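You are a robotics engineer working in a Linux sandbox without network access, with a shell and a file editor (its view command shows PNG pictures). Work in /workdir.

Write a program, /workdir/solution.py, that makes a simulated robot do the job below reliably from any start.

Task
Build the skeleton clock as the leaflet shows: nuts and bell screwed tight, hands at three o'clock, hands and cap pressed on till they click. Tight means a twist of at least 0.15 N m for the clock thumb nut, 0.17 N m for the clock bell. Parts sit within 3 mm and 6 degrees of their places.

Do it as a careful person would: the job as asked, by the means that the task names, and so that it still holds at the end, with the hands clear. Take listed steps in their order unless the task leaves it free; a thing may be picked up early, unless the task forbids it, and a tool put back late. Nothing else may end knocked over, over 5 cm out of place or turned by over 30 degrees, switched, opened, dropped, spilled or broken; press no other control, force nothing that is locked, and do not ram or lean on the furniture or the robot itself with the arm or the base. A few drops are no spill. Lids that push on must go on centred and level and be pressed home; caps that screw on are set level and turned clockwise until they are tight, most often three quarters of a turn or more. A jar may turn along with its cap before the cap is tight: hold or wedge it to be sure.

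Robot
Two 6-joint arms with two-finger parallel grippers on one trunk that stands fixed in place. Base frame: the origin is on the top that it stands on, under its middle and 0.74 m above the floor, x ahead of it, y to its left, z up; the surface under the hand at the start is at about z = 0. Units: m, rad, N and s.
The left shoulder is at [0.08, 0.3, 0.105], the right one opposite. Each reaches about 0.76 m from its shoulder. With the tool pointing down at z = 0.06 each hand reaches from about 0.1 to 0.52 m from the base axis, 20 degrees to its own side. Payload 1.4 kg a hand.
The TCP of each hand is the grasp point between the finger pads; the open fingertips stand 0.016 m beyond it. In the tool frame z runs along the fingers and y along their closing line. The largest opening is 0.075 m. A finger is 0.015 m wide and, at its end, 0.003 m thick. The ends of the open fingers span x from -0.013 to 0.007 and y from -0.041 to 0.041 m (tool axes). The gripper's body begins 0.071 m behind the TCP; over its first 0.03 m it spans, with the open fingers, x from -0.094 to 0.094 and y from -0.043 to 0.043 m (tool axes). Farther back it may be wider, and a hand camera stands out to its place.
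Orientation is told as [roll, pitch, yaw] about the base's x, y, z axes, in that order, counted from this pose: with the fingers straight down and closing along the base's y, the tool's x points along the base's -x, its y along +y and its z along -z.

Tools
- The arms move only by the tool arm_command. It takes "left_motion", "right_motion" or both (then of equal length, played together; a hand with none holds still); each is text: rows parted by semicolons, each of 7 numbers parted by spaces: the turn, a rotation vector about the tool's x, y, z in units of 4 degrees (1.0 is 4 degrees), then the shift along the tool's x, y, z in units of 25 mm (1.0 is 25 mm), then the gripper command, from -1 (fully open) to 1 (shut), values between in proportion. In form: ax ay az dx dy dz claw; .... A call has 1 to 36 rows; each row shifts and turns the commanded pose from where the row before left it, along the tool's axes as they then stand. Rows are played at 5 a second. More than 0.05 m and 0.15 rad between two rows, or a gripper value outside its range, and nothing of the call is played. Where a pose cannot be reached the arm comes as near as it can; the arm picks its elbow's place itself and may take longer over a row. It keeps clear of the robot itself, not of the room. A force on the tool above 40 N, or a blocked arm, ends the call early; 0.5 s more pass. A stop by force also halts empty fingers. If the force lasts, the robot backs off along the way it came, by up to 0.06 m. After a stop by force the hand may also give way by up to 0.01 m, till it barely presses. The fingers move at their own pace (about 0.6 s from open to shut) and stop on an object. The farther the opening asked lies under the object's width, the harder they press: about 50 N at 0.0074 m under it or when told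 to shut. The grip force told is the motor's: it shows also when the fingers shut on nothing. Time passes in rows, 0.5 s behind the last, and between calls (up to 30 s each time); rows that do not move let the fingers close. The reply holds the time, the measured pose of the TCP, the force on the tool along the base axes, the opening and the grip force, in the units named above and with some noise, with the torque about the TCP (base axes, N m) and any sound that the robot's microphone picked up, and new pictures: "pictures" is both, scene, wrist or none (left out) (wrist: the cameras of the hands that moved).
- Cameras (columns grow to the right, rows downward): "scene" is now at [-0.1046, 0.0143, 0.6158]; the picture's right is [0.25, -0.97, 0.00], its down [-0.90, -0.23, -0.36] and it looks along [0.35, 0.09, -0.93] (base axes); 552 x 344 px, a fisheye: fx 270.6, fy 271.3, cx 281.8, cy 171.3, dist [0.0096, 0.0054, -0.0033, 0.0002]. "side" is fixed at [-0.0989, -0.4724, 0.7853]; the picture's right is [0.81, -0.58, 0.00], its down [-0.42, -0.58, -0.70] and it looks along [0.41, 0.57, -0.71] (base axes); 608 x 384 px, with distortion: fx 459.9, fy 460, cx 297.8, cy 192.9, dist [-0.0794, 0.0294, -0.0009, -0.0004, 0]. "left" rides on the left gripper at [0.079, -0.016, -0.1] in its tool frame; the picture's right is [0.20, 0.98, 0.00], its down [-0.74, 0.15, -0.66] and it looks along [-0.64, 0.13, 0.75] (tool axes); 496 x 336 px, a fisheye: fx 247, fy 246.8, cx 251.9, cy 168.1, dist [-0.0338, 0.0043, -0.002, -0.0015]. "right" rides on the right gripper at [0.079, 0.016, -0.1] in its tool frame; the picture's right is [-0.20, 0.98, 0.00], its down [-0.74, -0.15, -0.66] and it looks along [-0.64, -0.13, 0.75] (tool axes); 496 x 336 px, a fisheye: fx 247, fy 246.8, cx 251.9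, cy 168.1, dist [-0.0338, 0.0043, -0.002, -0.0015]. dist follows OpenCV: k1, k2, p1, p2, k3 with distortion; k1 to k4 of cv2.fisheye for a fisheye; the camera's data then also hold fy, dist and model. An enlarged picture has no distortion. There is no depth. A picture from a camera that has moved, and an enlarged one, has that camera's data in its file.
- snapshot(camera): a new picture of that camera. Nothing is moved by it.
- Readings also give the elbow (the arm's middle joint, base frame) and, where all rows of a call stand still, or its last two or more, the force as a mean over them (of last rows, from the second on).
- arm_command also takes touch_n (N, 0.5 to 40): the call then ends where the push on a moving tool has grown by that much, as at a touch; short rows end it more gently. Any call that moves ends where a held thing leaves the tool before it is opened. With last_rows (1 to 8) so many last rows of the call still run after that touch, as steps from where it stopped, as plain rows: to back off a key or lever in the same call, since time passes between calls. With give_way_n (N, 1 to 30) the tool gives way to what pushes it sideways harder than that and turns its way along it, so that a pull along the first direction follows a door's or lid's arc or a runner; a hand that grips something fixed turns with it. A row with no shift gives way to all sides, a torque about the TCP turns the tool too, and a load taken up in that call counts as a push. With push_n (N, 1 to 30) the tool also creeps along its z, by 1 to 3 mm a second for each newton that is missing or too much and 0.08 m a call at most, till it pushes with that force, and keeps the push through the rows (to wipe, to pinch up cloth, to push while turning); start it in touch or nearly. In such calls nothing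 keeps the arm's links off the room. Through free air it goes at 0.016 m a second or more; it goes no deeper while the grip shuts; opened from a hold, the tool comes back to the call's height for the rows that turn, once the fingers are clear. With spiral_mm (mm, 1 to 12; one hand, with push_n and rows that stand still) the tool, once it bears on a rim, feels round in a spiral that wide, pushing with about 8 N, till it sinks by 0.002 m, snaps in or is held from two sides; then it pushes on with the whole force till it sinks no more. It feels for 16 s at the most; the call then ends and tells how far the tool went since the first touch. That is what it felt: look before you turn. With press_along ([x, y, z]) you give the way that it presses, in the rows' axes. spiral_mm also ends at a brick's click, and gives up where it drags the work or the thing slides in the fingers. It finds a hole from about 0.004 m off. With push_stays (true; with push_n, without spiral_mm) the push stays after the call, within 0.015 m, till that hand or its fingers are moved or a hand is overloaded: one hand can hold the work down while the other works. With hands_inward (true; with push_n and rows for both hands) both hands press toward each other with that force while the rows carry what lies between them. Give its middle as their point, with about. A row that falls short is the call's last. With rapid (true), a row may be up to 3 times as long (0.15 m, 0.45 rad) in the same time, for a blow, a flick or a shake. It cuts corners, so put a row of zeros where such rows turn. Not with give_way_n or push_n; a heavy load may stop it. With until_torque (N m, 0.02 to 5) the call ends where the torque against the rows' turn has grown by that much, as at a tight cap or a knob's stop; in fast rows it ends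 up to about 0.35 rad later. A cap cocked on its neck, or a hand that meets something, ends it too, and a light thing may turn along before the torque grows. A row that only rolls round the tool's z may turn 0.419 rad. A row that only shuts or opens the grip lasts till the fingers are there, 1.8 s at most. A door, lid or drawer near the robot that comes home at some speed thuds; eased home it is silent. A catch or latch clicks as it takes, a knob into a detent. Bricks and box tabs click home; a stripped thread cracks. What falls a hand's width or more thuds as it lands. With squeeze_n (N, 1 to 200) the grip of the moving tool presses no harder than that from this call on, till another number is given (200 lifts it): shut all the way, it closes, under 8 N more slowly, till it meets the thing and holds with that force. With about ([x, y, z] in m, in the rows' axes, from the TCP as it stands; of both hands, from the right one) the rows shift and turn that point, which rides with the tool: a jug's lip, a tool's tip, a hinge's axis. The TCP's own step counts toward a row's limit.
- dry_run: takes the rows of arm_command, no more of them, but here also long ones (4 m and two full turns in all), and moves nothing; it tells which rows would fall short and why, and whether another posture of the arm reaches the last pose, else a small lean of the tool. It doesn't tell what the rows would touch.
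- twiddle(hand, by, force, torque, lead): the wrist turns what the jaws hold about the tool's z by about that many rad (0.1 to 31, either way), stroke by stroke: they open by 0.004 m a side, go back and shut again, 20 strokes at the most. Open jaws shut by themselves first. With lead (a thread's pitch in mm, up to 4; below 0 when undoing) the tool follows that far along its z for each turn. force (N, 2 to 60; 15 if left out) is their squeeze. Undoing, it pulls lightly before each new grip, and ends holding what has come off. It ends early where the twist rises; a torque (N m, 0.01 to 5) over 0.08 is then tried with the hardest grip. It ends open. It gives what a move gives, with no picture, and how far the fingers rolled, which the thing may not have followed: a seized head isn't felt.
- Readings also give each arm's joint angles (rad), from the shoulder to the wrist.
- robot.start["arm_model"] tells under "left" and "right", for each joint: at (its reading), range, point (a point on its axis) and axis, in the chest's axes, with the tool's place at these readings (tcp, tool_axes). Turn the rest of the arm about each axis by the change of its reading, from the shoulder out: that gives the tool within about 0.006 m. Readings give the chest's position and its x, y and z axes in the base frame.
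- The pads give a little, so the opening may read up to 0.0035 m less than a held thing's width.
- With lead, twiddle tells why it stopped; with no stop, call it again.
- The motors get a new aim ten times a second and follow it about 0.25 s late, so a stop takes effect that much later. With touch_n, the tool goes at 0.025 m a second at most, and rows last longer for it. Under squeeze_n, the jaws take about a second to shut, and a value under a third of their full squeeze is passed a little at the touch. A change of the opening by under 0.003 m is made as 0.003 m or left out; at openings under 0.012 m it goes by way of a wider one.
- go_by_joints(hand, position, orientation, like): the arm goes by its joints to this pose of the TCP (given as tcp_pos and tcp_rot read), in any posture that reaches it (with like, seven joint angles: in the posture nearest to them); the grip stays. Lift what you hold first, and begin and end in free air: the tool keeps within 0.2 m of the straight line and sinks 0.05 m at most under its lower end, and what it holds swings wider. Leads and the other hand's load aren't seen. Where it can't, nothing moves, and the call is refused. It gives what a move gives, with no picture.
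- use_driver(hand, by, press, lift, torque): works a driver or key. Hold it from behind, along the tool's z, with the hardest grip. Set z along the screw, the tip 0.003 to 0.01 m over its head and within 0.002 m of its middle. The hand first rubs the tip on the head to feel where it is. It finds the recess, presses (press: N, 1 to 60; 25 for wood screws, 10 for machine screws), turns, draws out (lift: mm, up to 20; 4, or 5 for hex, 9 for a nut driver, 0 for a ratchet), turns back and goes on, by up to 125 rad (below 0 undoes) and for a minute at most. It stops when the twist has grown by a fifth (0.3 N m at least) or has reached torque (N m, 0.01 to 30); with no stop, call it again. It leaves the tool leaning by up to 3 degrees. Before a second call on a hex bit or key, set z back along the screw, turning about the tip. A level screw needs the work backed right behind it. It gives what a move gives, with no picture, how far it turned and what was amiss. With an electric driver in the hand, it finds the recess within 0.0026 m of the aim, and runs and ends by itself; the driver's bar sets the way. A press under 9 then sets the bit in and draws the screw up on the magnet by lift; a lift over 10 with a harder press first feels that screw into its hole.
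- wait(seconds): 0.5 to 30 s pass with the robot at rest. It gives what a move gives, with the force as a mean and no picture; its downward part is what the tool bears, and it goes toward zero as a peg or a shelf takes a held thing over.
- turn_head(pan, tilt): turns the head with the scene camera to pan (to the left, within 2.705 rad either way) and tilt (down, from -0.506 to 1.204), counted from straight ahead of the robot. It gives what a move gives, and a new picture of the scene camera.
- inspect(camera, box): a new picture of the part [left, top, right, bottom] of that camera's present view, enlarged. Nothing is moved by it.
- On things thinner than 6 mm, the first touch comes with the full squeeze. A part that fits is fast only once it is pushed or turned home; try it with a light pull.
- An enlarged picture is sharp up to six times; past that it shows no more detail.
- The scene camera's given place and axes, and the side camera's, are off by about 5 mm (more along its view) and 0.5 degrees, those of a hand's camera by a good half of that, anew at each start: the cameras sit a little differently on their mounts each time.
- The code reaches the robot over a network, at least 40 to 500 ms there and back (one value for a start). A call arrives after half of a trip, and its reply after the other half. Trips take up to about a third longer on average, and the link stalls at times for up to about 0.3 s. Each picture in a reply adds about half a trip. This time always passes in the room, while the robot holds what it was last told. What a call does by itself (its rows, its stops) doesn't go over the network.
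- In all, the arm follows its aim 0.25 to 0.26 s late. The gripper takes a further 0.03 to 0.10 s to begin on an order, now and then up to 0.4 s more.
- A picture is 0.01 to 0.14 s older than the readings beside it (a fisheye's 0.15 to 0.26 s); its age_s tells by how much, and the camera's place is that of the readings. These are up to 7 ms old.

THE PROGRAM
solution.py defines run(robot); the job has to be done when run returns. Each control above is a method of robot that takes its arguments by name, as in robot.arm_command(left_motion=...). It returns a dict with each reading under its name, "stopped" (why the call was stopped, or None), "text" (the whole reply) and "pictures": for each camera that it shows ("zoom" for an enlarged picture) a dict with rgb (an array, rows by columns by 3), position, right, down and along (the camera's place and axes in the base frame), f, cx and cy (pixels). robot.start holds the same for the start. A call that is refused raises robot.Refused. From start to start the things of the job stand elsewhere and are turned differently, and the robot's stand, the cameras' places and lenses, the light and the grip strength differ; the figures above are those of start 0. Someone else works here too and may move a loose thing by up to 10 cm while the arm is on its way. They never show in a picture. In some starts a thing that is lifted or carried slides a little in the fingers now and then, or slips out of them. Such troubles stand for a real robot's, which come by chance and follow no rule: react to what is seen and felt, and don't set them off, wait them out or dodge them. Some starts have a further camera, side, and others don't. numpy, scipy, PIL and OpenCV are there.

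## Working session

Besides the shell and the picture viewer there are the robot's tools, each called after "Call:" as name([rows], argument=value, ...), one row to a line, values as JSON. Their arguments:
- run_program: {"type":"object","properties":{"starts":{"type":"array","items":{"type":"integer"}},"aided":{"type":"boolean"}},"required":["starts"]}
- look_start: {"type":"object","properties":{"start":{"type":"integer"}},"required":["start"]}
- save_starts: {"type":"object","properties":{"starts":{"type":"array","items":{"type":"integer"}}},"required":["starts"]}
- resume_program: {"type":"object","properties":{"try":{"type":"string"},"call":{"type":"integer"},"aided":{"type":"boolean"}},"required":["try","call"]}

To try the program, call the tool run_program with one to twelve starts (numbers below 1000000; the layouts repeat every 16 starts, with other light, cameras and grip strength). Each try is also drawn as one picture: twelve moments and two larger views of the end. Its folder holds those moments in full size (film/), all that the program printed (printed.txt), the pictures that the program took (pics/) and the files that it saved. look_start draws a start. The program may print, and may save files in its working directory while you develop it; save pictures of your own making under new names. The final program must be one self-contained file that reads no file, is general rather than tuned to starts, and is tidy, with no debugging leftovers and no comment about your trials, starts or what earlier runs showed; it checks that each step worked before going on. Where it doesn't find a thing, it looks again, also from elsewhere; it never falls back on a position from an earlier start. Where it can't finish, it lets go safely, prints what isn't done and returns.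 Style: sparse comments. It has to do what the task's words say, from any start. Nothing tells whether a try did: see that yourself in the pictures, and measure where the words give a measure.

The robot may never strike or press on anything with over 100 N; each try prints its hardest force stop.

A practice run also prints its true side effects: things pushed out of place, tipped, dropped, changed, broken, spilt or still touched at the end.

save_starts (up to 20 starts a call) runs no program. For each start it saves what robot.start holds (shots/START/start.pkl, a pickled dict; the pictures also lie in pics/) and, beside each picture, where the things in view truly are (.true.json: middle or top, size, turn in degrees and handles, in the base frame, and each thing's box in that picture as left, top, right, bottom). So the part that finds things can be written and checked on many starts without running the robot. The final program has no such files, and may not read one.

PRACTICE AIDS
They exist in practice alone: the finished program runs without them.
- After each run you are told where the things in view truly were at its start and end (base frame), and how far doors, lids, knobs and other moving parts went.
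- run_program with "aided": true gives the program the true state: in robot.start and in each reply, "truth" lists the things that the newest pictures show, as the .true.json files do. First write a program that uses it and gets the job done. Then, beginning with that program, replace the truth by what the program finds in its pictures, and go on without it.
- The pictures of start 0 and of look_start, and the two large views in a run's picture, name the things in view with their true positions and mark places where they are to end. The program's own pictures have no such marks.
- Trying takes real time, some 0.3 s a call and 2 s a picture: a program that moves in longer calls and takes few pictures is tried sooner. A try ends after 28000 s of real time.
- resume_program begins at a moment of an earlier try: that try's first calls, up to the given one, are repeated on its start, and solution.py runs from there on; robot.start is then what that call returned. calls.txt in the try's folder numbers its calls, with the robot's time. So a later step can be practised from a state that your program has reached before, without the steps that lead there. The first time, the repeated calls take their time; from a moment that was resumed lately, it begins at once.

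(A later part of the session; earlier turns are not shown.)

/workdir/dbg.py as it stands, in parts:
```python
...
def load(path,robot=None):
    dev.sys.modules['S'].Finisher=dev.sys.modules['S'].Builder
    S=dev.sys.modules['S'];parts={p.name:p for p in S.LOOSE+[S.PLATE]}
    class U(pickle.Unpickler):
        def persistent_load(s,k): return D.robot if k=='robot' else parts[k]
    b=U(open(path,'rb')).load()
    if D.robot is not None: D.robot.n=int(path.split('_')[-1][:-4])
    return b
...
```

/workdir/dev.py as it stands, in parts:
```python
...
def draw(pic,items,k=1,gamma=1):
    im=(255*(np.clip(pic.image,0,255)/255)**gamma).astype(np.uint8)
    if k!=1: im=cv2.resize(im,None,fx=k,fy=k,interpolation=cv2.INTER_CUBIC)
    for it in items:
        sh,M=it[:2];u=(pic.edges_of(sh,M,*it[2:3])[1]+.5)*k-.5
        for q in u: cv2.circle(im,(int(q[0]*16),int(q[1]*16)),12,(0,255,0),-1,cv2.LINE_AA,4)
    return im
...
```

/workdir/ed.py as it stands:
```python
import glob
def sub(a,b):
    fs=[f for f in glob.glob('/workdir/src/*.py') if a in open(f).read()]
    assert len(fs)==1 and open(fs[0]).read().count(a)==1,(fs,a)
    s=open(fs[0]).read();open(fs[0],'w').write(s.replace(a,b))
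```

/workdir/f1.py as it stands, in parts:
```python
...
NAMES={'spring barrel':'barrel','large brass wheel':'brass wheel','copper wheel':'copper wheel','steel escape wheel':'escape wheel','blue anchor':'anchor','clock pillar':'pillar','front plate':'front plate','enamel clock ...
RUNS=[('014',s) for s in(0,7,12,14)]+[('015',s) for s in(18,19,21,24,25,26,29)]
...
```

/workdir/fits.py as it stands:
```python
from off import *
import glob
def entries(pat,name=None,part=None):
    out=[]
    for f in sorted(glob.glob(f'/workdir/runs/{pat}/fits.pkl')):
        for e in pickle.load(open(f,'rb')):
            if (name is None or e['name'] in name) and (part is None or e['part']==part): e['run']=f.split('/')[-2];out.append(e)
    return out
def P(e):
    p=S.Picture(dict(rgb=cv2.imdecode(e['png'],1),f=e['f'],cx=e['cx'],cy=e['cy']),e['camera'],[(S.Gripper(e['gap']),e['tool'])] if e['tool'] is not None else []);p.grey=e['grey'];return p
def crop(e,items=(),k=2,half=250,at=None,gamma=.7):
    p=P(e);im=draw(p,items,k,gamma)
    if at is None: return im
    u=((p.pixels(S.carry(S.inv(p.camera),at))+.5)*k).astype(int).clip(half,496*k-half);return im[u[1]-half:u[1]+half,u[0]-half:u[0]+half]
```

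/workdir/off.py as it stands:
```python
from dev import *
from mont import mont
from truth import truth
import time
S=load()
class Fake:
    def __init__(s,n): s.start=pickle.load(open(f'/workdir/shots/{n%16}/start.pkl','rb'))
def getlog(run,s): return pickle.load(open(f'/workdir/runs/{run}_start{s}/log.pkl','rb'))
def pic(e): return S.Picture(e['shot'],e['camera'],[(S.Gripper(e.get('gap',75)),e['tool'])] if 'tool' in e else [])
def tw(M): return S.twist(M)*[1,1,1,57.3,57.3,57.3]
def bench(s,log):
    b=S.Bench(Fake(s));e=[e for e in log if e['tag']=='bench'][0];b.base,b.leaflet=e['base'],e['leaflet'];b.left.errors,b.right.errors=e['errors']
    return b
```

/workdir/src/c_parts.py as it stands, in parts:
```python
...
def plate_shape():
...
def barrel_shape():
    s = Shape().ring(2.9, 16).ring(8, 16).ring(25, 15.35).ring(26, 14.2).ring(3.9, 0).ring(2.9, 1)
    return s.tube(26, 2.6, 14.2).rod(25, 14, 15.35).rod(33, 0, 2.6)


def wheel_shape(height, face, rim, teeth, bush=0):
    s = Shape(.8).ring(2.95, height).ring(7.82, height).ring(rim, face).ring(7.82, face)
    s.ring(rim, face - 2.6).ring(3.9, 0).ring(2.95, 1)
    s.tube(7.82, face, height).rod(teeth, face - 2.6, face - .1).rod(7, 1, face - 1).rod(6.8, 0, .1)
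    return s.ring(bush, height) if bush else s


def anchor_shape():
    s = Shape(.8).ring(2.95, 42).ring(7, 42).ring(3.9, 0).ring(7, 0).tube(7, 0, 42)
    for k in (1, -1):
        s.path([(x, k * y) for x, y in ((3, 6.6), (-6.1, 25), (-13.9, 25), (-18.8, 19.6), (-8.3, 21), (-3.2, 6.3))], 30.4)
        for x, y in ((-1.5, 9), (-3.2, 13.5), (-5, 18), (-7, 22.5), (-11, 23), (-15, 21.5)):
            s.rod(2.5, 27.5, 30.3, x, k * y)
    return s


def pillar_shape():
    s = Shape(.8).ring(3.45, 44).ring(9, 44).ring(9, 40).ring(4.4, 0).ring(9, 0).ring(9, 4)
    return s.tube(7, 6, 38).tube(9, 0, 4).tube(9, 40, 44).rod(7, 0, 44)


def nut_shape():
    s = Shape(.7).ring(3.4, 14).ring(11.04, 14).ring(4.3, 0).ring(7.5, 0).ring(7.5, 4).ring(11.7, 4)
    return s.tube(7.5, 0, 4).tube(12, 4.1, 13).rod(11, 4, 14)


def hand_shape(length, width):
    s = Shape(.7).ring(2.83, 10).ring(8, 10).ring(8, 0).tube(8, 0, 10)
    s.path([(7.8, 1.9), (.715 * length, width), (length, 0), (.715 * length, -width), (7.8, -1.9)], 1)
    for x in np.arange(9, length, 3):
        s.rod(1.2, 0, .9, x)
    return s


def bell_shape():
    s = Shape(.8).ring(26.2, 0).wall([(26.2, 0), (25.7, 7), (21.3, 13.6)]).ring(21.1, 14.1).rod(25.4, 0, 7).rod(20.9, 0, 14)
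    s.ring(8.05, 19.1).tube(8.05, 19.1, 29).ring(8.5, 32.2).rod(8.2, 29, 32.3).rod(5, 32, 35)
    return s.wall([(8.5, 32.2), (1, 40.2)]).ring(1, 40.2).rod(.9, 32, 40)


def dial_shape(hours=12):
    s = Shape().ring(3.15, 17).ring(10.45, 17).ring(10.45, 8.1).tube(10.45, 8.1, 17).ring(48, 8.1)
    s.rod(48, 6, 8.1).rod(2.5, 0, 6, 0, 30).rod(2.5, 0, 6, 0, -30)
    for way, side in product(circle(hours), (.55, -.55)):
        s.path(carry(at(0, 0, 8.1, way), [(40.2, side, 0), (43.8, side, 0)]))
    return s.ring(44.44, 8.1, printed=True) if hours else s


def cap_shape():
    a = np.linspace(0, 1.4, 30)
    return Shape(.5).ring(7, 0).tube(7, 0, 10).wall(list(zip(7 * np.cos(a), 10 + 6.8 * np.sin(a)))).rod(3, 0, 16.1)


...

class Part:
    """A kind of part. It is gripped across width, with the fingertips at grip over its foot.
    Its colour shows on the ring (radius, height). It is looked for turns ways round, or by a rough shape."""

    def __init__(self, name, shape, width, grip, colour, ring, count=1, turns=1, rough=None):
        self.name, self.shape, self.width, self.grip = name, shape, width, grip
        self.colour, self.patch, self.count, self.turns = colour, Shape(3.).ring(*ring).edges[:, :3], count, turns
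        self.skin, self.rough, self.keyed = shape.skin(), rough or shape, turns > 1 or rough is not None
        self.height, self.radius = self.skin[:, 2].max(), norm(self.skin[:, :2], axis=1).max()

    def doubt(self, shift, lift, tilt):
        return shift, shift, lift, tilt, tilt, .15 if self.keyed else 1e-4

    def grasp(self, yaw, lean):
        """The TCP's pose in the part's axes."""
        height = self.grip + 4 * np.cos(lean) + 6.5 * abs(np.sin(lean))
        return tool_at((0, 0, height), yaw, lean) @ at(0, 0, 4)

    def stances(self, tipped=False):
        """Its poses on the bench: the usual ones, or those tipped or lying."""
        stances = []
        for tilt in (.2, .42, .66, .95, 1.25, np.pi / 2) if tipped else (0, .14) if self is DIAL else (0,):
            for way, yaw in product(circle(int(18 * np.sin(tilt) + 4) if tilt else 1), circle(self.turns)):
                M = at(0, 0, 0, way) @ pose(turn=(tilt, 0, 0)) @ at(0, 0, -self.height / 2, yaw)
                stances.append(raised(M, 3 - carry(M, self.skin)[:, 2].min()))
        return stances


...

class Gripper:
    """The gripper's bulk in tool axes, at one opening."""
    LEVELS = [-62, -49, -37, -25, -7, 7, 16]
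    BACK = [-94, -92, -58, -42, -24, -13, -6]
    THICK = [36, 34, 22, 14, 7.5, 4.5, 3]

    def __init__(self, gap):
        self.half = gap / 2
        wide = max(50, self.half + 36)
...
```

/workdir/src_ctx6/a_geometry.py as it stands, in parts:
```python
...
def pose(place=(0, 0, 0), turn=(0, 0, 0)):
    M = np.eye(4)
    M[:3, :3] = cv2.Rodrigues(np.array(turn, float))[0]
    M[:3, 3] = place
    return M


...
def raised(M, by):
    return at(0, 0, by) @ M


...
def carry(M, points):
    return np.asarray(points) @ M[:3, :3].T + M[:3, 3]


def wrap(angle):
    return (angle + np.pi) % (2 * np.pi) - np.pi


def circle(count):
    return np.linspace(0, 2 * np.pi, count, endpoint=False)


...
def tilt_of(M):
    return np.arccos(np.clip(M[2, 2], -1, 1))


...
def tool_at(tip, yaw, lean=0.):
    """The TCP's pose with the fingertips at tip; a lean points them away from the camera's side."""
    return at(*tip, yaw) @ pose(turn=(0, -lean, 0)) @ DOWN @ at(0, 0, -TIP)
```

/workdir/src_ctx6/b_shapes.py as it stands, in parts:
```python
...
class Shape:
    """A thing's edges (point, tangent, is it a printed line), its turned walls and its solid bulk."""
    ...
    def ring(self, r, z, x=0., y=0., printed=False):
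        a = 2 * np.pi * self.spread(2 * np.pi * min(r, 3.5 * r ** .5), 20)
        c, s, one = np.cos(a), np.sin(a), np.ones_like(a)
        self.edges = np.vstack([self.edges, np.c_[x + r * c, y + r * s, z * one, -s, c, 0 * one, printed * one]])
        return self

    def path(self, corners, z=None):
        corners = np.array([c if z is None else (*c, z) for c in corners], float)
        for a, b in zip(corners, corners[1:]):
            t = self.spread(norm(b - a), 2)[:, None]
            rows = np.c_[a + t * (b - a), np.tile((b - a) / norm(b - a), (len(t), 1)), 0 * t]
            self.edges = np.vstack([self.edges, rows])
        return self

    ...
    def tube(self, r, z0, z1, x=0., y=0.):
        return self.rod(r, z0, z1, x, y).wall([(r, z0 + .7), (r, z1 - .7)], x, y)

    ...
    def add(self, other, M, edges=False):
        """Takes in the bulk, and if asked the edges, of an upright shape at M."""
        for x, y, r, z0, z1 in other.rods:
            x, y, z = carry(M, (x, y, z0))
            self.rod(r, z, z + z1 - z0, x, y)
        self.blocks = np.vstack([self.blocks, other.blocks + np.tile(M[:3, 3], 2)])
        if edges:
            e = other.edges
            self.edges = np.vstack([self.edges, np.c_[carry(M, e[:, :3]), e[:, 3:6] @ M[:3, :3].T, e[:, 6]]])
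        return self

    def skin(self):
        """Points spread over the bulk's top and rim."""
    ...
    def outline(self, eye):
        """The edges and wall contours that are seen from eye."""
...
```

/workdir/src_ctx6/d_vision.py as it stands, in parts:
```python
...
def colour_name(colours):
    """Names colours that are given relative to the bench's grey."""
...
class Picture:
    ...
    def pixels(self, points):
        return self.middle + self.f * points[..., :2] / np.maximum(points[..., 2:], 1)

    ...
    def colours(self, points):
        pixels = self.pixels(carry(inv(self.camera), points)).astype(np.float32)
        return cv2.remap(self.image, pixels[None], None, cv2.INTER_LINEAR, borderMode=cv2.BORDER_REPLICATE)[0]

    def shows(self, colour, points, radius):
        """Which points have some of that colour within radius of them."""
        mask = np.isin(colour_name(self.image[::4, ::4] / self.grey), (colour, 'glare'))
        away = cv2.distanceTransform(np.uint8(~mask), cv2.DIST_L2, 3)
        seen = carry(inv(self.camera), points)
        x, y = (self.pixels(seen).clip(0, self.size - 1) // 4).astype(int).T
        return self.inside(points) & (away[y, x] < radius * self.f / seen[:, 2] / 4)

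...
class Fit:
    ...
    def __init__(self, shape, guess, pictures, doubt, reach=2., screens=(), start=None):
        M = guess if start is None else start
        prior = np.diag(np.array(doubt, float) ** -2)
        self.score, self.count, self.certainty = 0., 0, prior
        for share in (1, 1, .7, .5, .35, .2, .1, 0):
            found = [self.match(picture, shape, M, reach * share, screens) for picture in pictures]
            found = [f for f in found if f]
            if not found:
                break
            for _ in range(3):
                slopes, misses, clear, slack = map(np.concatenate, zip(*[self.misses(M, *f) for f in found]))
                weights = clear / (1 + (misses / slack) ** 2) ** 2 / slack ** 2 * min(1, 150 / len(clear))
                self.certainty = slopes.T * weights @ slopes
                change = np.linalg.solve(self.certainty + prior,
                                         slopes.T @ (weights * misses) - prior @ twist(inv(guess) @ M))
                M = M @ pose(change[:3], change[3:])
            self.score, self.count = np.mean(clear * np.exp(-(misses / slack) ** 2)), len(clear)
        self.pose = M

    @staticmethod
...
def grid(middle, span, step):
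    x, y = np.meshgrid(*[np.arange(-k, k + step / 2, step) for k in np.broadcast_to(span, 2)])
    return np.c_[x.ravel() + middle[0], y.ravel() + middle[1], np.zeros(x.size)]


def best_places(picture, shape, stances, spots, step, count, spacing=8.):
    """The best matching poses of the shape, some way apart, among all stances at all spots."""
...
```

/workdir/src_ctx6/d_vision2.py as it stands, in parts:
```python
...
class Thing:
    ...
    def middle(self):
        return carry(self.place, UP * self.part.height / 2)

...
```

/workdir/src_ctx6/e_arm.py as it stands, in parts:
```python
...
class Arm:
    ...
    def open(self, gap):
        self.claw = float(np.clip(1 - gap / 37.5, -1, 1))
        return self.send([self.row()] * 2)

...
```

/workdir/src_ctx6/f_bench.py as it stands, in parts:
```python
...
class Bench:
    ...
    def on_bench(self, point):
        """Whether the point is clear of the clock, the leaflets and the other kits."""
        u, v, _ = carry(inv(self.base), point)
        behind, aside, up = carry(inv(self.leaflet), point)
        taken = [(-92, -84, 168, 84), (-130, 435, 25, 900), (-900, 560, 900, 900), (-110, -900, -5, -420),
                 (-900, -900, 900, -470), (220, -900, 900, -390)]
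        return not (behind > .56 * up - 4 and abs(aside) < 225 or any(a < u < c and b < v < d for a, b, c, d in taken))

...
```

View /workdir/v/d1.jpg

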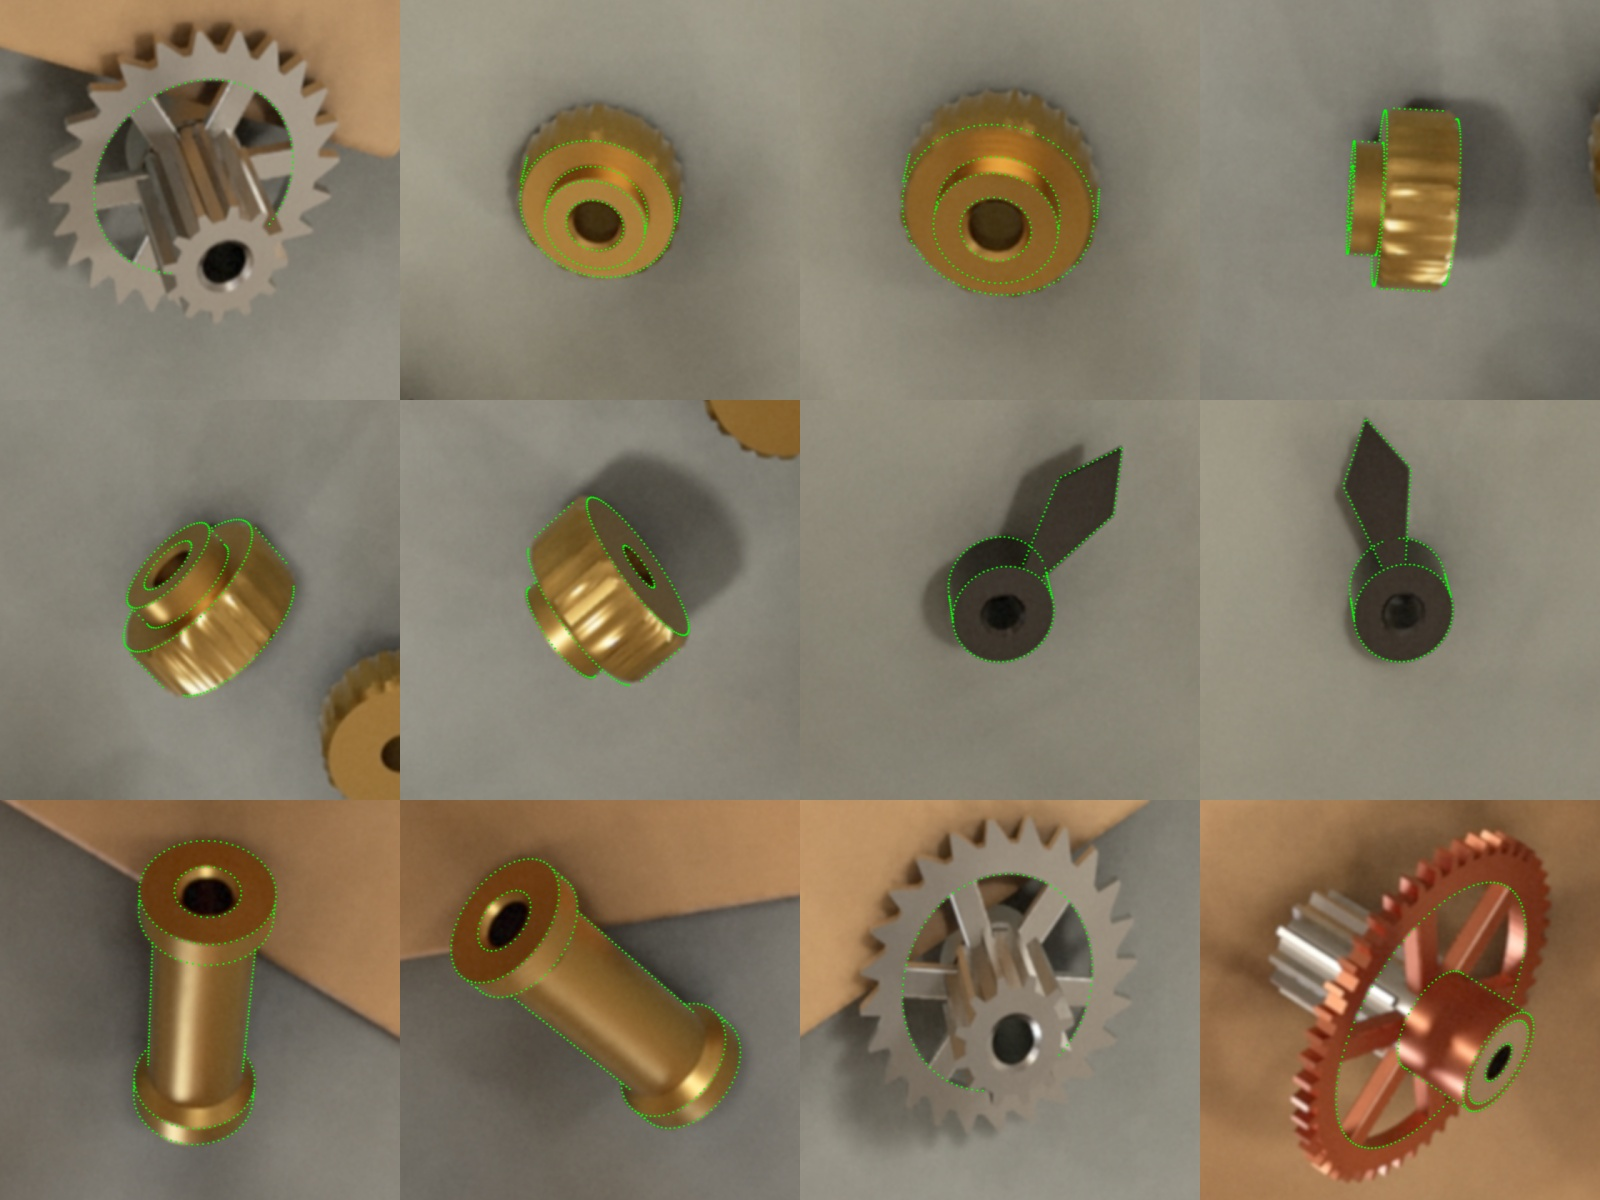

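```bash
cd /workdir && python - <<'E'
from ed import sub
import re
sub(".ring(3.9, 0).ring(2.9, 1)",".chamfer(2.9)")
sub("    s.ring(rim, face - 2.6).ring(3.9, 0).ring(2.95, 1)\n    s.tube(7.82, face, height).rod(teeth, face - 2.6, face - .1).rod(7, 1, face - 1).rod(6.8, 0, .1)",
    "    s.ring(rim, face - 2.6).chamfer(2.95).tube(7.82, face, height).rod(teeth, face - 2.6, face - .1).rod(7, 0, face - 1)")
sub(".ring(3.9, 0).ring(7, 0)",".chamfer(2.95).ring(7, 0)")
sub(".ring(4.4, 0).ring(9, 0)",".chamfer(3.45).ring(9, 0)")
sub(".ring(4.3, 0).ring(7.5, 0).ring(7.5, 4).ring(11.7, 4)",".chamfer(3.4).ring(7.5, 0).ring(11.7, 4)")
sub("Shape(.7).ring(2.83, 10).ring(8, 10).ring(8, 0)","Shape(.7).ring(2.83, 10).ring(8, 10).ring(3.2, 0).ring(8, 0)")
sub("Shape(.5).ring(7, 0).tube","Shape(.5).ring(3.2, 0).ring(7, 0).tube")
sub('''    def path(self, corners, z=None):''','''    def chamfer(self, r):
        """The lead-in that every bore has on its underside."""
        return self.ring(r - .1, 0).ring(r + .95, 0)

    def path(self, corners, z=None):''')
s=open('src/c_parts.py').read()
a=s.index('class Part:');b=s.index('class Gripper:')
s=s[:a]+'''class Waist:
    """A place to grip a part: across width, at height over its foot, the fingers no lower than floor."""

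    def __init__(self, width, height, floor=None):
        self.width, self.height, self.floor = width, height, floor

    def grasp(self, yaw, lean):
        """The TCP's pose in the part's axes."""
        if self.floor is None:
            return tool_at((0, 0, self.height), yaw, lean) @ at(0, 0, 7)
        height = max(self.height, self.floor + 4 * np.cos(lean) + 6.5 * abs(np.sin(lean)))
        return tool_at((0, 0, height), yaw, lean) @ at(0, 0, 4)


class Part:
    """A kind of part; the first of its waists is the usual one. Its colour shows on ring (radius, height).
    It is looked for turns ways round, or by a rough shape; teeth are given by radius, height and number."""

    def __init__(self, name, shape, waists, colour, ring, count=1, turns=1, rough=None, teeth=None):
        self.name, self.shape, self.waists = name, shape, [Waist(*waist) for waist in waists]
        self.colour, self.patch, self.count, self.turns = colour, Shape(3.).ring(*ring).edges[:, :3], count, turns
        self.skin, self.rough, self.keyed, self.teeth = shape.skin(), rough or shape, turns > 1 or rough is not None, teeth
        self.height, self.radius = self.skin[:, 2].max(), norm(self.skin[:, :2], axis=1).max()
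        self.reach, self.waist = max(self.radius, self.height / 2), self.waists[0]
        x, y, r, z0, z1 = shape.rods.T
        self.balance = np.average(np.c_[x, y, (z0 + z1) / 2], 0, r * r * (z1 - z0)) if len(r) else np.zeros(3)
        if teeth:
            self.rough = Shape(shape.step).add(shape, np.eye(4), True).ring(teeth[0] - .8, teeth[1])

    def doubt(self, shift, lift, tilt):
        return shift, shift, lift, tilt, tilt, .15 if self.keyed else 1e-4

    def standing(self, M, floor=0.):
        return raised(M, floor - carry(M, self.skin)[:, 2].min())

    def flipped(self, M):
        return M @ pose(UP * self.height, (np.pi, 0, 0))

    def stances(self, tipped=False):
        """Its poses on the bench: the usual ones, or those tipped, lying or upside down."""
        stances = []
        for tilt in np.linspace(0, np.pi, 13)[1:] if tipped else (0, .14) if self is DIAL else (0,):
            for way, yaw in product(circle(int(18 * np.sin(tilt) + 4) if .01 < tilt < 3.1 else 1), circle(self.turns)):
                stances.append(self.standing(at(0, 0, 0, way) @ pose(turn=(tilt, 0, 0)) @ at(0, 0, -self.height / 2, yaw), 3))
        return stances

    def topples(self, yaw):
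        """For each of TILTS about the level line across yaw: the tilt at which it comes to rest from there."""
        x, _, z = carry(at(0, 0, 0, -yaw), self.skin - self.balance).T
        heights = (np.outer(np.sin(TILTS), x) - np.outer(np.cos(TILTS), z)).max(1)
        index = np.arange(len(TILTS))
        onward = (index + np.argmin([np.roll(heights, 1), heights, np.roll(heights, -1)], 0) - 1) % len(TILTS)
        for _ in TILTS:
            index = onward[index]
        return TILTS[index]


TILTS = wrap(circle(64))
BARREL = Part('barrel', barrel_shape(), [(52, 9, 5), (66, 1.3)], 'brass', (16, 15.2), teeth=(33.9, 2.6, 60))
BRASS = Part('brass wheel', wheel_shape(34, 20.5, 25, 30, 6.57), [(15.6, 27, 23.5), (60, 19.2), (15.5, 8)],
             'brass', (26.5, 20.5), teeth=(30, 20.5, 54))
COPPER = Part('copper wheel', wheel_shape(38, 25.5, 21, 26, 6.57), [(15.6, 32, 28), (52, 24.2), (15.5, 10)],
              'copper', (22.5, 25.5), teeth=(26.2, 25.5, 48))
ESCAPE = Part('escape wheel', wheel_shape(42, 30.5, 14.5, 19.5), [(15.6, 36.5, 33), (39, 29.2), (15.5, 12)],
              'steel', (15.6, 30.5), teeth=(19.4, 30.5, 24))
ANCHOR = Part('anchor', anchor_shape(), [(14, 37, 33), (14, 12)], 'blue', (4, 28), turns=12)
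PILLAR = Part('pillar', pillar_shape(), [(18, 38, 34), (18, 4)], 'brass', (3, 24), count=4)
PLATE = Part('front plate', plate_shape(), [(24, 0, -4)], 'brass', (8, 3), turns=24)
NUT = Part('thumb nut', nut_shape(), [(24, 8, 4)], 'brass', (7, 10), count=4)
BELL = Part('bell', bell_shape(), [(16.5, 26, 22), (52, 4)], 'steel', (15, 14))
DIAL = Part('dial', dial_shape(), [(21, 13, 10)], 'steel', (20, 8), rough=dial_shape(0))
HOUR = Part('hour hand', hand_shape(30, 5.25), [(16, 5, 2.5)], 'black', (5, 7), turns=16)
MINUTE = Part('minute hand', hand_shape(44, 3.2), [(16, 5, 2.5)], 'black', (5, 7), turns=24)
CAP = Part('cap', cap_shape(), [(14, 6, 2)], 'brass', (4, 8))
LOOSE = [BARREL, BRASS, COPPER, ESCAPE, ANCHOR, PILLAR, NUT, BELL, DIAL, HOUR, MINUTE, CAP]


'''+s[b:]
open('src/c_parts.py','w').write(s)
sub('''        if edges:
            e = other.edges
''','''        if edges:
            e = other.edges
''')
sub("            self.score, self.count = np.mean(clear * np.exp(-(misses / slack) ** 2)), len(clear)\n","            self.score, self.count = np.mean(clear * np.exp(-(misses / slack) ** 2)), len(clear)\n            self.marks, self.normals = clear * np.exp(-(misses / slack) ** 2), np.vstack([f[2] for f in found])  #DBG\n")
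E
python - <<'E'
from off import *
for p in S.LOOSE: print(p.name,p.balance.round(1),np.unique(np.degrees(p.topples(0)).round()),np.unique(np.degrees(p.topples(1.57)).round()) if p.keyed else '',len(p.stances(True)))
E
cat > d6.py <<'E'
"""collect candidate starts (true and false) for benchmarking ratings"""
from fits import *
from f1 import NAMES,RUNS,T
import sys
def tiles(run,s):
    log=getlog(run,s);E=[e for e in log if e['tag']=='tile'];b=bench(s,log)
    for side in 'left','right':
        ps=[(e,pic(e)) for e in E if e['side']==side];g=np.median([p.grey for _,p in ps],0)
        for e,p in ps: p.grey=g;yield b,e,p
def cands(p,part,middle,span,st,most):
    step=float(np.clip(span/20,1.5,2.5));spots=S.grid(middle,span,step);spots=spots[S.norm(spots[:,:2]-middle[:2],axis=1)<=span]
    spots=spots[p.shows(part.colour,spots+S.UP*part.height/2,part.height/2+6)]
    return [(m,M) for m,M in (S.best_places(p,part.rough,st,spots,step,most,14) if len(spots) else ()) if m>.1]
if __name__=='__main__':
  run,s=RUNS[int(sys.argv[1])];out=[];tm={}
  ST={(p.name,t):p.stances(t) for p in S.LOOSE for t in(0,1)}
  for i,(b,e,p) in enumerate(tiles(run,s)):
    for part in S.LOOSE:
      for t in (0,1):
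        if t and (part in(S.HOUR,S.MINUTE,S.DIAL) or i%3!=s%3): continue
        t0=time.time()
        out+=[(i,part.name,t,m,M) for m,M in cands(p,part,e['spot'],90,ST[part.name,t],8 if t else 3) if b.on_bench(S.carry(M,S.UP*part.height/2))]
        tm[part.name[:4],t]=tm.get((part.name[:4],t),0)+time.time()-t0
  pickle.dump(out,open(f'v/c{s}.pkl','wb'));print(s,len(out),{k:round(v) for k,v in tm.items() if v>2})
E
time (seq 0 10 | OMP_NUM_THREADS=1 xargs -P2 -n1 python d6.py)
```

```text
barrel [0.  0.  7.1] [-180.    0.]  176
brass wheel [ 0.   0.  18.6] [-180.  -34.    0.   34.]  176
copper wheel [ 0.   0.  21.8] [-180. -146.  -51.    0.   51.  146.]  176
escape wheel [ 0.  0. 24.] [-180. -135.  -67.    0.   67.  135.]  176
anchor [-0.7  0.  21.7] [-180. -129.  -67.    0.   90.] [-180. -152.  -56.    0.   56.  152.] 2112
pillar [ 0.  0. 22.] [-180.  -90.    0.   90.]  176
thumb nut [0.  0.  8.2] [-180.  -90.    0.   90.]  176
bell [0.  0.  7.2] [-124.    0.  124.]  176
dial [0.  0.  7.9] [-180.    0.] [-180.    0.] 176
hour hand [0.3 0.  4.9] [-180.  -90.    0.] [-180.  -90.    0.   90.] 2816
minute hand [0.6 0.  4.9] [-180.  -90.    0.] [-180.  -90.    0.   90.] 4224
cap [0.  0.  5.7] [-180.  -90.    0.   90.]  176
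0 1558 {('barr', 1): 9, ('bras', 1): 11, ('copp', 1): 2, ('esca', 1): 17, ('anch', 1): 17, ('pill', 1): 12, ('thum', 1): 8, ('bell', 1): 18, ('minu', 0): 3, ('cap', 1): 8}
7 1597 {('minu', 0): 3, ('barr', 1): 7, ('bras', 1): 9, ('copp', 1): 6, ('esca', 1): 15, ('anch', 1): 34, ('pill', 1): 10, ('thum', 1): 7, ('bell', 1): 15, ('cap', 1): 7}
12 1390 {('barr', 1): 7, ('bras', 1): 9, ('copp', 1): 2, ('esca', 1): 15, ('anch', 1): 21, ('pill', 1): 10, ('thum', 1): 7, ('bell', 1): 16, ('minu', 0): 3, ('cap', 1): 7}
14 1489 {('minu', 0): 3, ('barr', 1): 7, ('bras', 1): 9, ('copp', 1): 2, ('esca', 1): 16, ('anch', 1): 36, ('pill', 1): 10, ('thum', 1): 7, ('bell', 1): 17, ('cap', 1): 7}
18 1774 {('barr', 1): 7, ('bras', 1): 9, ('copp', 1): 4, ('esca', 1): 18, ('anch', 1): 27, ('pill', 1): 10, ('thum', 1): 6, ('bell', 1): 20, ('dial', 0): 2, ('hour', 0): 2, ('minu', 0): 4, ('cap', 1): 7}
19 1341 {('minu', 0): 3, ('barr', 1): 6, ('bras', 1): 8, ('esca', 1): 15, ('anch', 1): 22, ('pill', 1): 9, ('thum', 1): 6, ('bell', 1): 16, ('cap', 1): 6}
21 1711 {('barr', 1): 8, ('bras', 1): 10, ('copp', 1): 3, ('esca', 1): 20, ('anch', 1): 34, ('pill', 1): 11, ('thum', 1): 8, ('bell', 1): 22, ('dial', 0): 2, ('hour', 0): 3, ('minu', 0): 4, ('cap', 1): 8}
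24 1757 {('barr', 1): 9, ('bras', 1): 12, ('copp', 1): 3, ('esca', 1): 20, ('anch', 1): 42, ('pill', 1): 13, ('thum', 1): 9, ('bell', 1): 22, ('dial', 0): 2, ('hour', 0): 3, ('minu', 0): 4, ('cap', 1): 9}
Still running in the background as job /tmp/bash_jobs.1000/f8588767c8e5 (pid 7786).
```

```bash
cd /workdir && cat > d7.py <<'E'
from d6 import *
from d4 import tr
def teeth(p,part,M):
    if not part.teeth: return 0
    r,z,n=part.teeth;a=S.circle(4*n);c=p.colours(S.carry(M,np.c_[r*np.cos(a),r*np.sin(a),z-1+0*a]))
    half,whole=(S.norm(c-np.roll(c,k,0),axis=1).mean() for k in(2,4));return 1-whole/(half+1e-6)
def feats(p,part,f):
    pts=part.shape.outline(S.carry(S.inv(f.pose),p.camera[:3,3]))
    col=S.colour_name(np.median(p.colours(S.carry(f.pose,part.patch)),0)/p.grey)
    b=np.round(np.arctan2(f.normals[:,1],f.normals[:,0])*4/np.pi).astype(int)%4
    bal=min((f.marks[b==k].sum()+.3*3)/((b==k).sum()+3) for k in range(4))
    ray=f.pose[:3,3]-p.camera[:3,3]
    rgb=np.median(p.colours(S.carry(f.pose,part.patch)),0)/p.grey
    return dict(part=part.name,score=f.score,count=f.count,frac=f.count/max(len(pts),1),col=col in(part.colour,'glare'),rgb=rgb,teeth=teeth(p,part,f.pose),bal=bal,face=abs(ray@f.pose[:3,2])/S.norm(ray),low=S.carry(f.pose,part.skin)[:,2].min(),pose=f.pose,mid=S.carry(f.pose,S.UP*part.height/2),tilt=np.degrees(S.tilt_of(f.pose)),eye=p.camera[:3,3])
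PN={p.name:p for p in S.LOOSE}
if __name__=='__main__':
  run,s=RUNS[int(sys.argv[1])];C=pickle.load(open(f'v/c{s}.pkl','rb'));out=[]
  for i,(b,e,p) in enumerate(tiles(run,s)):
    for _,name,t,m,M in [c for c in C if c[0]==i and c[3]>.12]:
        part=PN[name];tipped=t or part is S.DIAL
        f=S.Fit(part.shape if part is not S.DIAL else part.rough,M,[p],part.doubt(4,6,.15 if tipped else .04),2.5 if tipped else 2)
        if f.count and f.score>.33: out.append(dict(feats(p,part,f),s=s,i=i,t=t,m=m))
  pickle.dump(out,open(f'v/r{s}.pkl','wb'))
E
sleep 200; ls v/c*.pkl | wc -l; time (seq 0 10 | OMP_NUM_THREADS=1 xargs -P2 -n1 python d7.py)
```

```text
11
real	2m17.066s
user	4m7.649s
sys	0m1.270s
```

```bash
cd /workdir && cat > d8.py <<'E'
from d7 import *
R=[]
for run,s in RUNS:
    rs=pickle.load(open(f'v/r{s}.pkl','rb'));tr=T(s)
    known=[(n,c,t.get('tilt',0)) for n,c,t in tr]
    for n in 'bell','minute hand','cap':
        o=[r for r in rs if r['part']==n and not r['t'] and r['col'] and r['frac']>.6 and r['count']>60]
        if o: r=max(o,key=lambda r:r['score']*min(r['count'],200));known.append((n,r['mid'],0))
    for r in rs:
        ds=[(S.norm((c-r['mid'])[:2]),n,t) for n,c,t in known if n!='front plate']
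        own=[x for x in ds if x[1]==r['part'] and x[0]<(26 if 'hand' in x[1] else 16)]
        r['lab']='true' if own and (abs(own[0][2]-r['tilt'])<14) else 'self' if own else 'other' if any(d<PN[n].reach+15 for d,n,_ in ds) else 'false'
        r['key']=(s,r['part'],tuple(np.round([c for n,c,t in known if n==r['part'] and S.norm((c-r['mid'])[:2])<26][0])) if own else None)
    R+=rs
def report(fn):
  for part in S.LOOSE:
    o=[r for r in R if r['part']==part.name and r['frac']>.6]
    best={}
    for r in o:
        if r['lab']=='true': best[r['key']]=max(best.get(r['key'],-1),fn(r))
    f=lambda l,t:' '.join('%.2f'%x for x in sorted((fn(r) for r in o if r['lab']==l and r['t']==t),reverse=True)[:9:2])
    print('%-8s true(%d) %s | up %s | tip %s | self %s'%(part.name[:8],len(best),' '.join('%.2f'%x for x in sorted(best.values())[:5]),f('false',0),f('false',1),f('self',1)[:14]))
if __name__=='__main__':
  base=lambda r:r['score']-.25*(not r['col'])-.02*max(-5-r['low'],r['low']-15,0)
  report(base);print()
  report(lambda r:base(r)+.3*np.clip(r['teeth'],-.5,.5)+.5*min(r['bal']-r['score']+.15,0))
E
python d8.py
```

```text
barrel   true(9) 0.73 0.74 0.75 0.75 0.78 | up 0.27 0.20 0.13 0.09 | tip 0.75 0.71 0.69 0.68 0.66 | self 0.42 0.34
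brass wh true(9) 0.69 0.71 0.80 0.82 0.83 | up 0.40 0.21 0.17 0.12 0.10 | tip 0.71 0.70 0.66 0.66 0.65 | self 0.56 0.40 0.40
copper w true(10) 0.70 0.70 0.75 0.76 0.83 | up 0.38 0.26 0.20 0.17 0.14 | tip 0.68 0.60 0.55 0.52 0.48 | self 0.47 0.44 0.40
escape w true(8) 0.70 0.77 0.77 0.78 0.81 | up 0.45 0.40 0.38 0.36 0.35 | tip 0.86 0.86 0.79 0.78 0.77 | self 0.46
anchor   true(8) 0.53 0.59 0.60 0.62 0.67 | up 0.35 0.26 0.20 0.18 0.16 | tip 0.59 0.57 0.56 0.54 0.51 | self 0.72 0.70 0.68
pillar   true(35) 0.48 0.50 0.52 0.55 0.60 | up 0.40 0.39 0.37 0.34 0.21 | tip 0.59 0.58 0.57 0.53 0.52 | self 0.79 0.77 0.77
thumb nu true(43) 0.34 0.53 0.64 0.65 0.65 | up 0.70 0.68 0.66 0.64 0.64 | tip 0.75 0.73 0.71 0.69 0.66 | self 0.48 0.48 0.47
bell     true(11) 0.67 0.70 0.71 0.72 0.72 | up 0.49 0.39 0.37 0.36 0.35 | tip 0.67 0.65 0.51 0.48 0.45 | self 0.50 0.48 0.46
dial     true(0)  | up  | tip  | self 
hour han true(11) 0.86 0.86 0.88 0.88 0.89 | up 0.56 0.44 0.44 0.42 0.41 | tip  | self 
minute h true(11) 0.76 0.86 0.86 0.86 0.88 | up 0.44 0.44 0.42 0.41 0.40 | tip  | self 
cap      true(11) 0.57 0.61 0.62 0.68 0.87 | up 0.86 0.61 0.60 0.58 0.55 | tip 0.81 0.80 0.74 0.73 0.72 | self 0.88 0.87 0.87

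barrel   true(9) 0.87 0.88 0.88 0.90 0.93 | up 0.17 0.05 -0.03 -0.06 | tip 0.43 0.42 0.40 0.39 0.38 | self 0.50 0.27
brass wh true(9) 0.84 0.86 0.95 0.97 0.98 | up 0.25 0.08 0.04 0.02 -0.05 | tip 0.39 0.39 0.38 0.37 0.36 | self 0.71 0.46 0.33
copper w true(10) 0.85 0.85 0.90 0.91 0.98 | up 0.25 0.16 0.05 0.02 -0.01 | tip 0.33 0.31 0.24 0.22 0.19 | self 0.62 0.49 0.37
escape w true(8) 0.85 0.92 0.92 0.93 0.96 | up 0.33 0.24 0.23 0.21 0.21 | tip 0.58 0.54 0.50 0.50 0.49 | self 0.22
anchor   true(8) 0.53 0.59 0.60 0.62 0.66 | up 0.35 0.26 0.18 0.16 0.15 | tip 0.52 0.46 0.45 0.42 0.42 | self 0.72 0.63 0.63
pillar   true(35) 0.48 0.50 0.52 0.55 0.60 | up 0.40 0.37 0.36 0.34 0.21 | tip 0.53 0.49 0.48 0.44 0.42 | self 0.79 0.77 0.77
thumb nu true(43) 0.34 0.49 0.63 0.64 0.65 | up 0.69 0.64 0.63 0.61 0.60 | tip 0.55 0.55 0.53 0.52 0.50 | self 0.48 0.48 0.47
bell     true(11) 0.67 0.70 0.71 0.72 0.72 | up 0.49 0.39 0.37 0.36 0.35 | tip 0.54 0.48 0.43 0.43 0.40 | self 0.50 0.48 0.46
dial     true(0)  | up  | tip  | self 
hour han true(11) 0.84 0.86 0.88 0.88 0.88 | up 0.56 0.44 0.42 0.41 0.39 | tip  | self 
minute h true(11) 0.74 0.84 0.85 0.86 0.86 | up 0.44 0.41 0.40 0.40 0.38 | tip  | self 
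cap      true(11) 0.54 0.58 0.59 0.68 0.85 | up 0.84 0.59 0.51 0.49 0.46 | tip 0.67 0.61 0.56 0.54 0.53 | self 0.84 0.84 0.83
```

```bash
cd /workdir && cat > d9.py <<'E'
from d8 import *
fn=lambda r:r['score']-.25*(not r['col'])-.02*max(-5-r['low'],r['low']-15,0)+.3*np.clip(r['teeth'],-.5,.5)+.5*min(r['bal']-r['score']+.15,0)
sel=[]
for name,nt,nf in(('anchor',4,0),('pillar',5,1),('thumb nut',3,4),('cap',3,4)):
    o=[r for r in R if r['part']==name and r['frac']>.6];best={}
    for r in o:
        if r['lab']=='true' and fn(r)>fn(best.get(r['key'],r))-1e-9: best[r['key']]=r
    sel+=sorted(best.values(),key=fn)[:nt]+sorted([r for r in o if r['lab']=='false'],key=fn,reverse=True)[:2*nf:2]
ims={}
for run,s in RUNS:
    if not any(r['s']==s for r in sel): continue
    for i,(b,e,p) in enumerate(tiles(run,s)):
        for k,r in enumerate(sel):
            if r['s']==s and r['i']==i:
                u=((p.pixels(S.carry(S.inv(p.camera),r['mid']))+.5)*2).astype(int).clip(110,992-110)
                im=draw(p,[(PN[r['part']].shape,r['pose'])],2,.7)[u[1]-110:u[1]+110,u[0]-110:u[0]+110].copy()
                cv2.putText(im,'%s %s %.2f s%d'%(r['part'][:3],r['lab'],fn(r),s),(2,12),0,.45,(255,255,0),1);ims[k]=im
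ims=[ims[k] for k in sorted(ims)]
cv2.imwrite('v/d1.jpg',np.vstack([np.hstack(ims[i:i+6]) for i in range(0,len(ims),6)])[...,::-1]);print('ok')
E
python d9.py
```

```text
ok
```

View /workdir/v/d1.jpg

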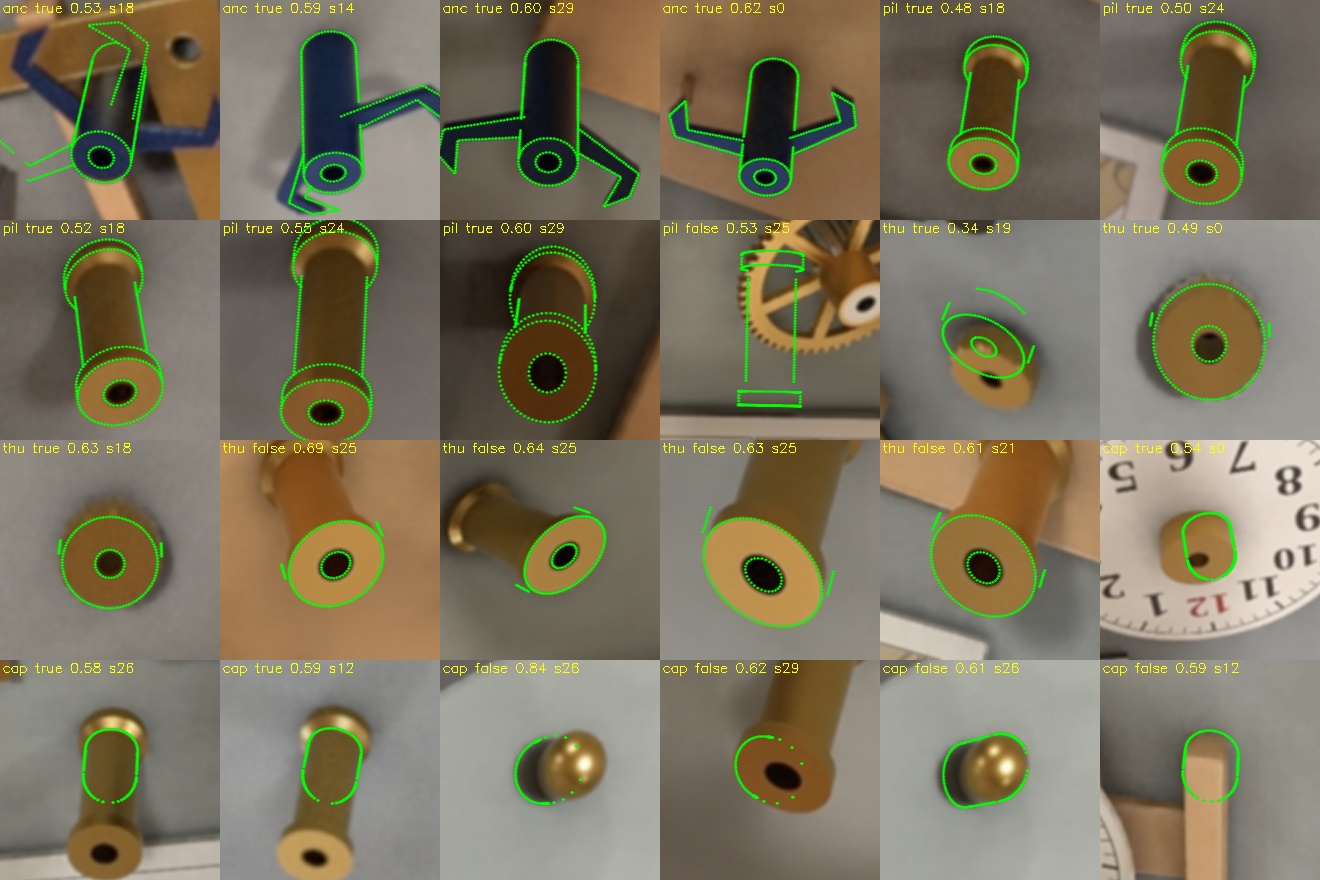

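```bash
cd /workdir && cat > d10.py <<'E'
from d8 import *
fn=lambda r:r['score']-.25*(not r['col'])-.02*max(-5-r['low'],r['low']-15,0)+.3*np.clip(r['teeth'],-.5,.5)+.5*min(r['bal']-r['score']+.15,0)
for name in 'pillar','thumb nut','anchor':
    best={}
    for r in R:
        if r['part']==name and r['frac']>.6 and r['lab']=='true' and fn(r)>fn(best.get(r['key'],r))-1e-9: best[r['key']]=r
    for r in sorted(best.values(),key=fn)[:6]: print(name,r['s'],r['i'],'%.2f'%r['score'],r['col'],r['rgb'],'low %.1f bal %.2f tilt %.1f'%(r['low'],r['bal'],r['tilt']))
for part in S.LOOSE:
    o=np.array([r['rgb'] for r in R if r['part']==part.name and r['lab']=='true' and r['score']>.5 and r['frac']>.6])
    if len(o):
        L=o.sum(1);print(part.name,len(o),'light',np.percentile(L,[0,10,50,100]),'warm',np.percentile((o[:,0]-o[:,2])/L,[0,10,50,100]),'hue',np.percentile((o[:,1]-o[:,2])/(o[:,0]-o[:,2]),[0,10,50,100]))
E
python d10.py
```

```text
pillar 18 14 0.73 False [0.42 0.28 0.09] low -0.6 bal 0.62 tilt 0.2
pillar 24 21 0.75 False [0.48 0.36 0.12] low -2.9 bal 0.70 tilt 0.6
pillar 18 22 0.77 False [0.48 0.33 0.11] low -1.3 bal 0.67 tilt 0.5
pillar 24 26 0.80 False [0.44 0.32 0.09] low -2.3 bal 0.75 tilt 0.7
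pillar 29 14 0.85 False [0.42 0.22 0.05] low 0.2 bal 0.75 tilt 0.4
pillar 26 22 0.85 False [0.36 0.23 0.08] low -1.4 bal 0.80 tilt 0.6
thumb nut 19 34 0.34 True [0.54 0.42 0.27] low 2.9 bal 0.23 tilt 1.0
thumb nut 0 29 0.63 True [0.85 0.6  0.23] low 19.7 bal 0.39 tilt 2.1
thumb nut 18 12 0.65 True [0.82 0.55 0.22] low 0.7 bal 0.45 tilt 1.2
thumb nut 24 37 0.64 True [1.   0.67 0.23] low 1.5 bal 0.48 tilt 1.1
thumb nut 26 1 0.66 True [0.8  0.52 0.2 ] low 0.9 bal 0.48 tilt 1.4
thumb nut 29 0 0.68 True [0.77 0.52 0.21] low 16.7 bal 0.60 tilt 3.9
anchor 18 13 0.54 True [0.14 0.2  0.33] low -5.2 bal 0.40 tilt 2.1
anchor 14 17 0.59 True [0.06 0.13 0.34] low -2.9 bal 0.49 tilt 0.9
anchor 29 14 0.85 False [0.07 0.07 0.13] low 9.2 bal 0.69 tilt 0.3
anchor 0 7 0.87 False [0.07 0.07 0.11] low 6.2 bal 0.80 tilt 0.4
anchor 24 10 0.67 True [0.08 0.16 0.45] low -1.7 bal 0.51 tilt 0.0
anchor 7 8 0.67 True [0.09 0.11 0.2 ] low 0.3 bal 0.58 tilt 0.4
barrel 33 light [0.99 1.54 2.19 2.75] warm [0.28 0.29 0.3  0.48] hue [0.43 0.52 0.61 0.69]
brass wheel 25 light [1.25 1.67 2.16 2.95] warm [-0.07  0.28  0.3   0.43] hue [0.47 0.54 0.57 0.74]
copper wheel 30 light [1.22 1.58 1.91 3.14] warm [0.12 0.26 0.37 0.48] hue [0.12 0.16 0.22 0.28]
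escape wheel 14 light [2.21 2.37 3.15 5.68] warm [-0.06 -0.05 -0.02  0.05] hue [-1.13 -0.03  0.98  2.55]
anchor 26 light [0.25 0.26 0.53 0.97] warm [-0.56 -0.54 -0.37 -0.07] hue [0.26 0.74 0.78 0.96]
pillar 68 light [0.65 0.82 1.34 2.7 ] warm [0.25 0.29 0.36 0.54] hue [0.45 0.48 0.6  0.75]
thumb nut 87 light [1.09 1.46 2.02 3.13] warm [0.26 0.32 0.36 0.46] hue [0.5  0.54 0.59 0.67]
bell 32 light [1.83 2.11 2.86 3.56] warm [-0.05 -0.04 -0.    0.11] hue [-5.63 -0.57  1.09 46.24]
hour hand 49 light [0.41 0.53 0.64 0.84] warm [-0.01  0.02  0.06  0.16] hue [-0.47 -0.    0.29  1.5 ]
minute hand 57 light [0.36 0.4  0.63 0.85] warm [0.01 0.02 0.07 0.22] hue [-0.19  0.12  0.26  0.65]
cap 36 light [1.1  1.28 1.67 2.17] warm [-0.01  0.28  0.38  0.42] hue [-1.99  0.58  0.61  0.78]
```

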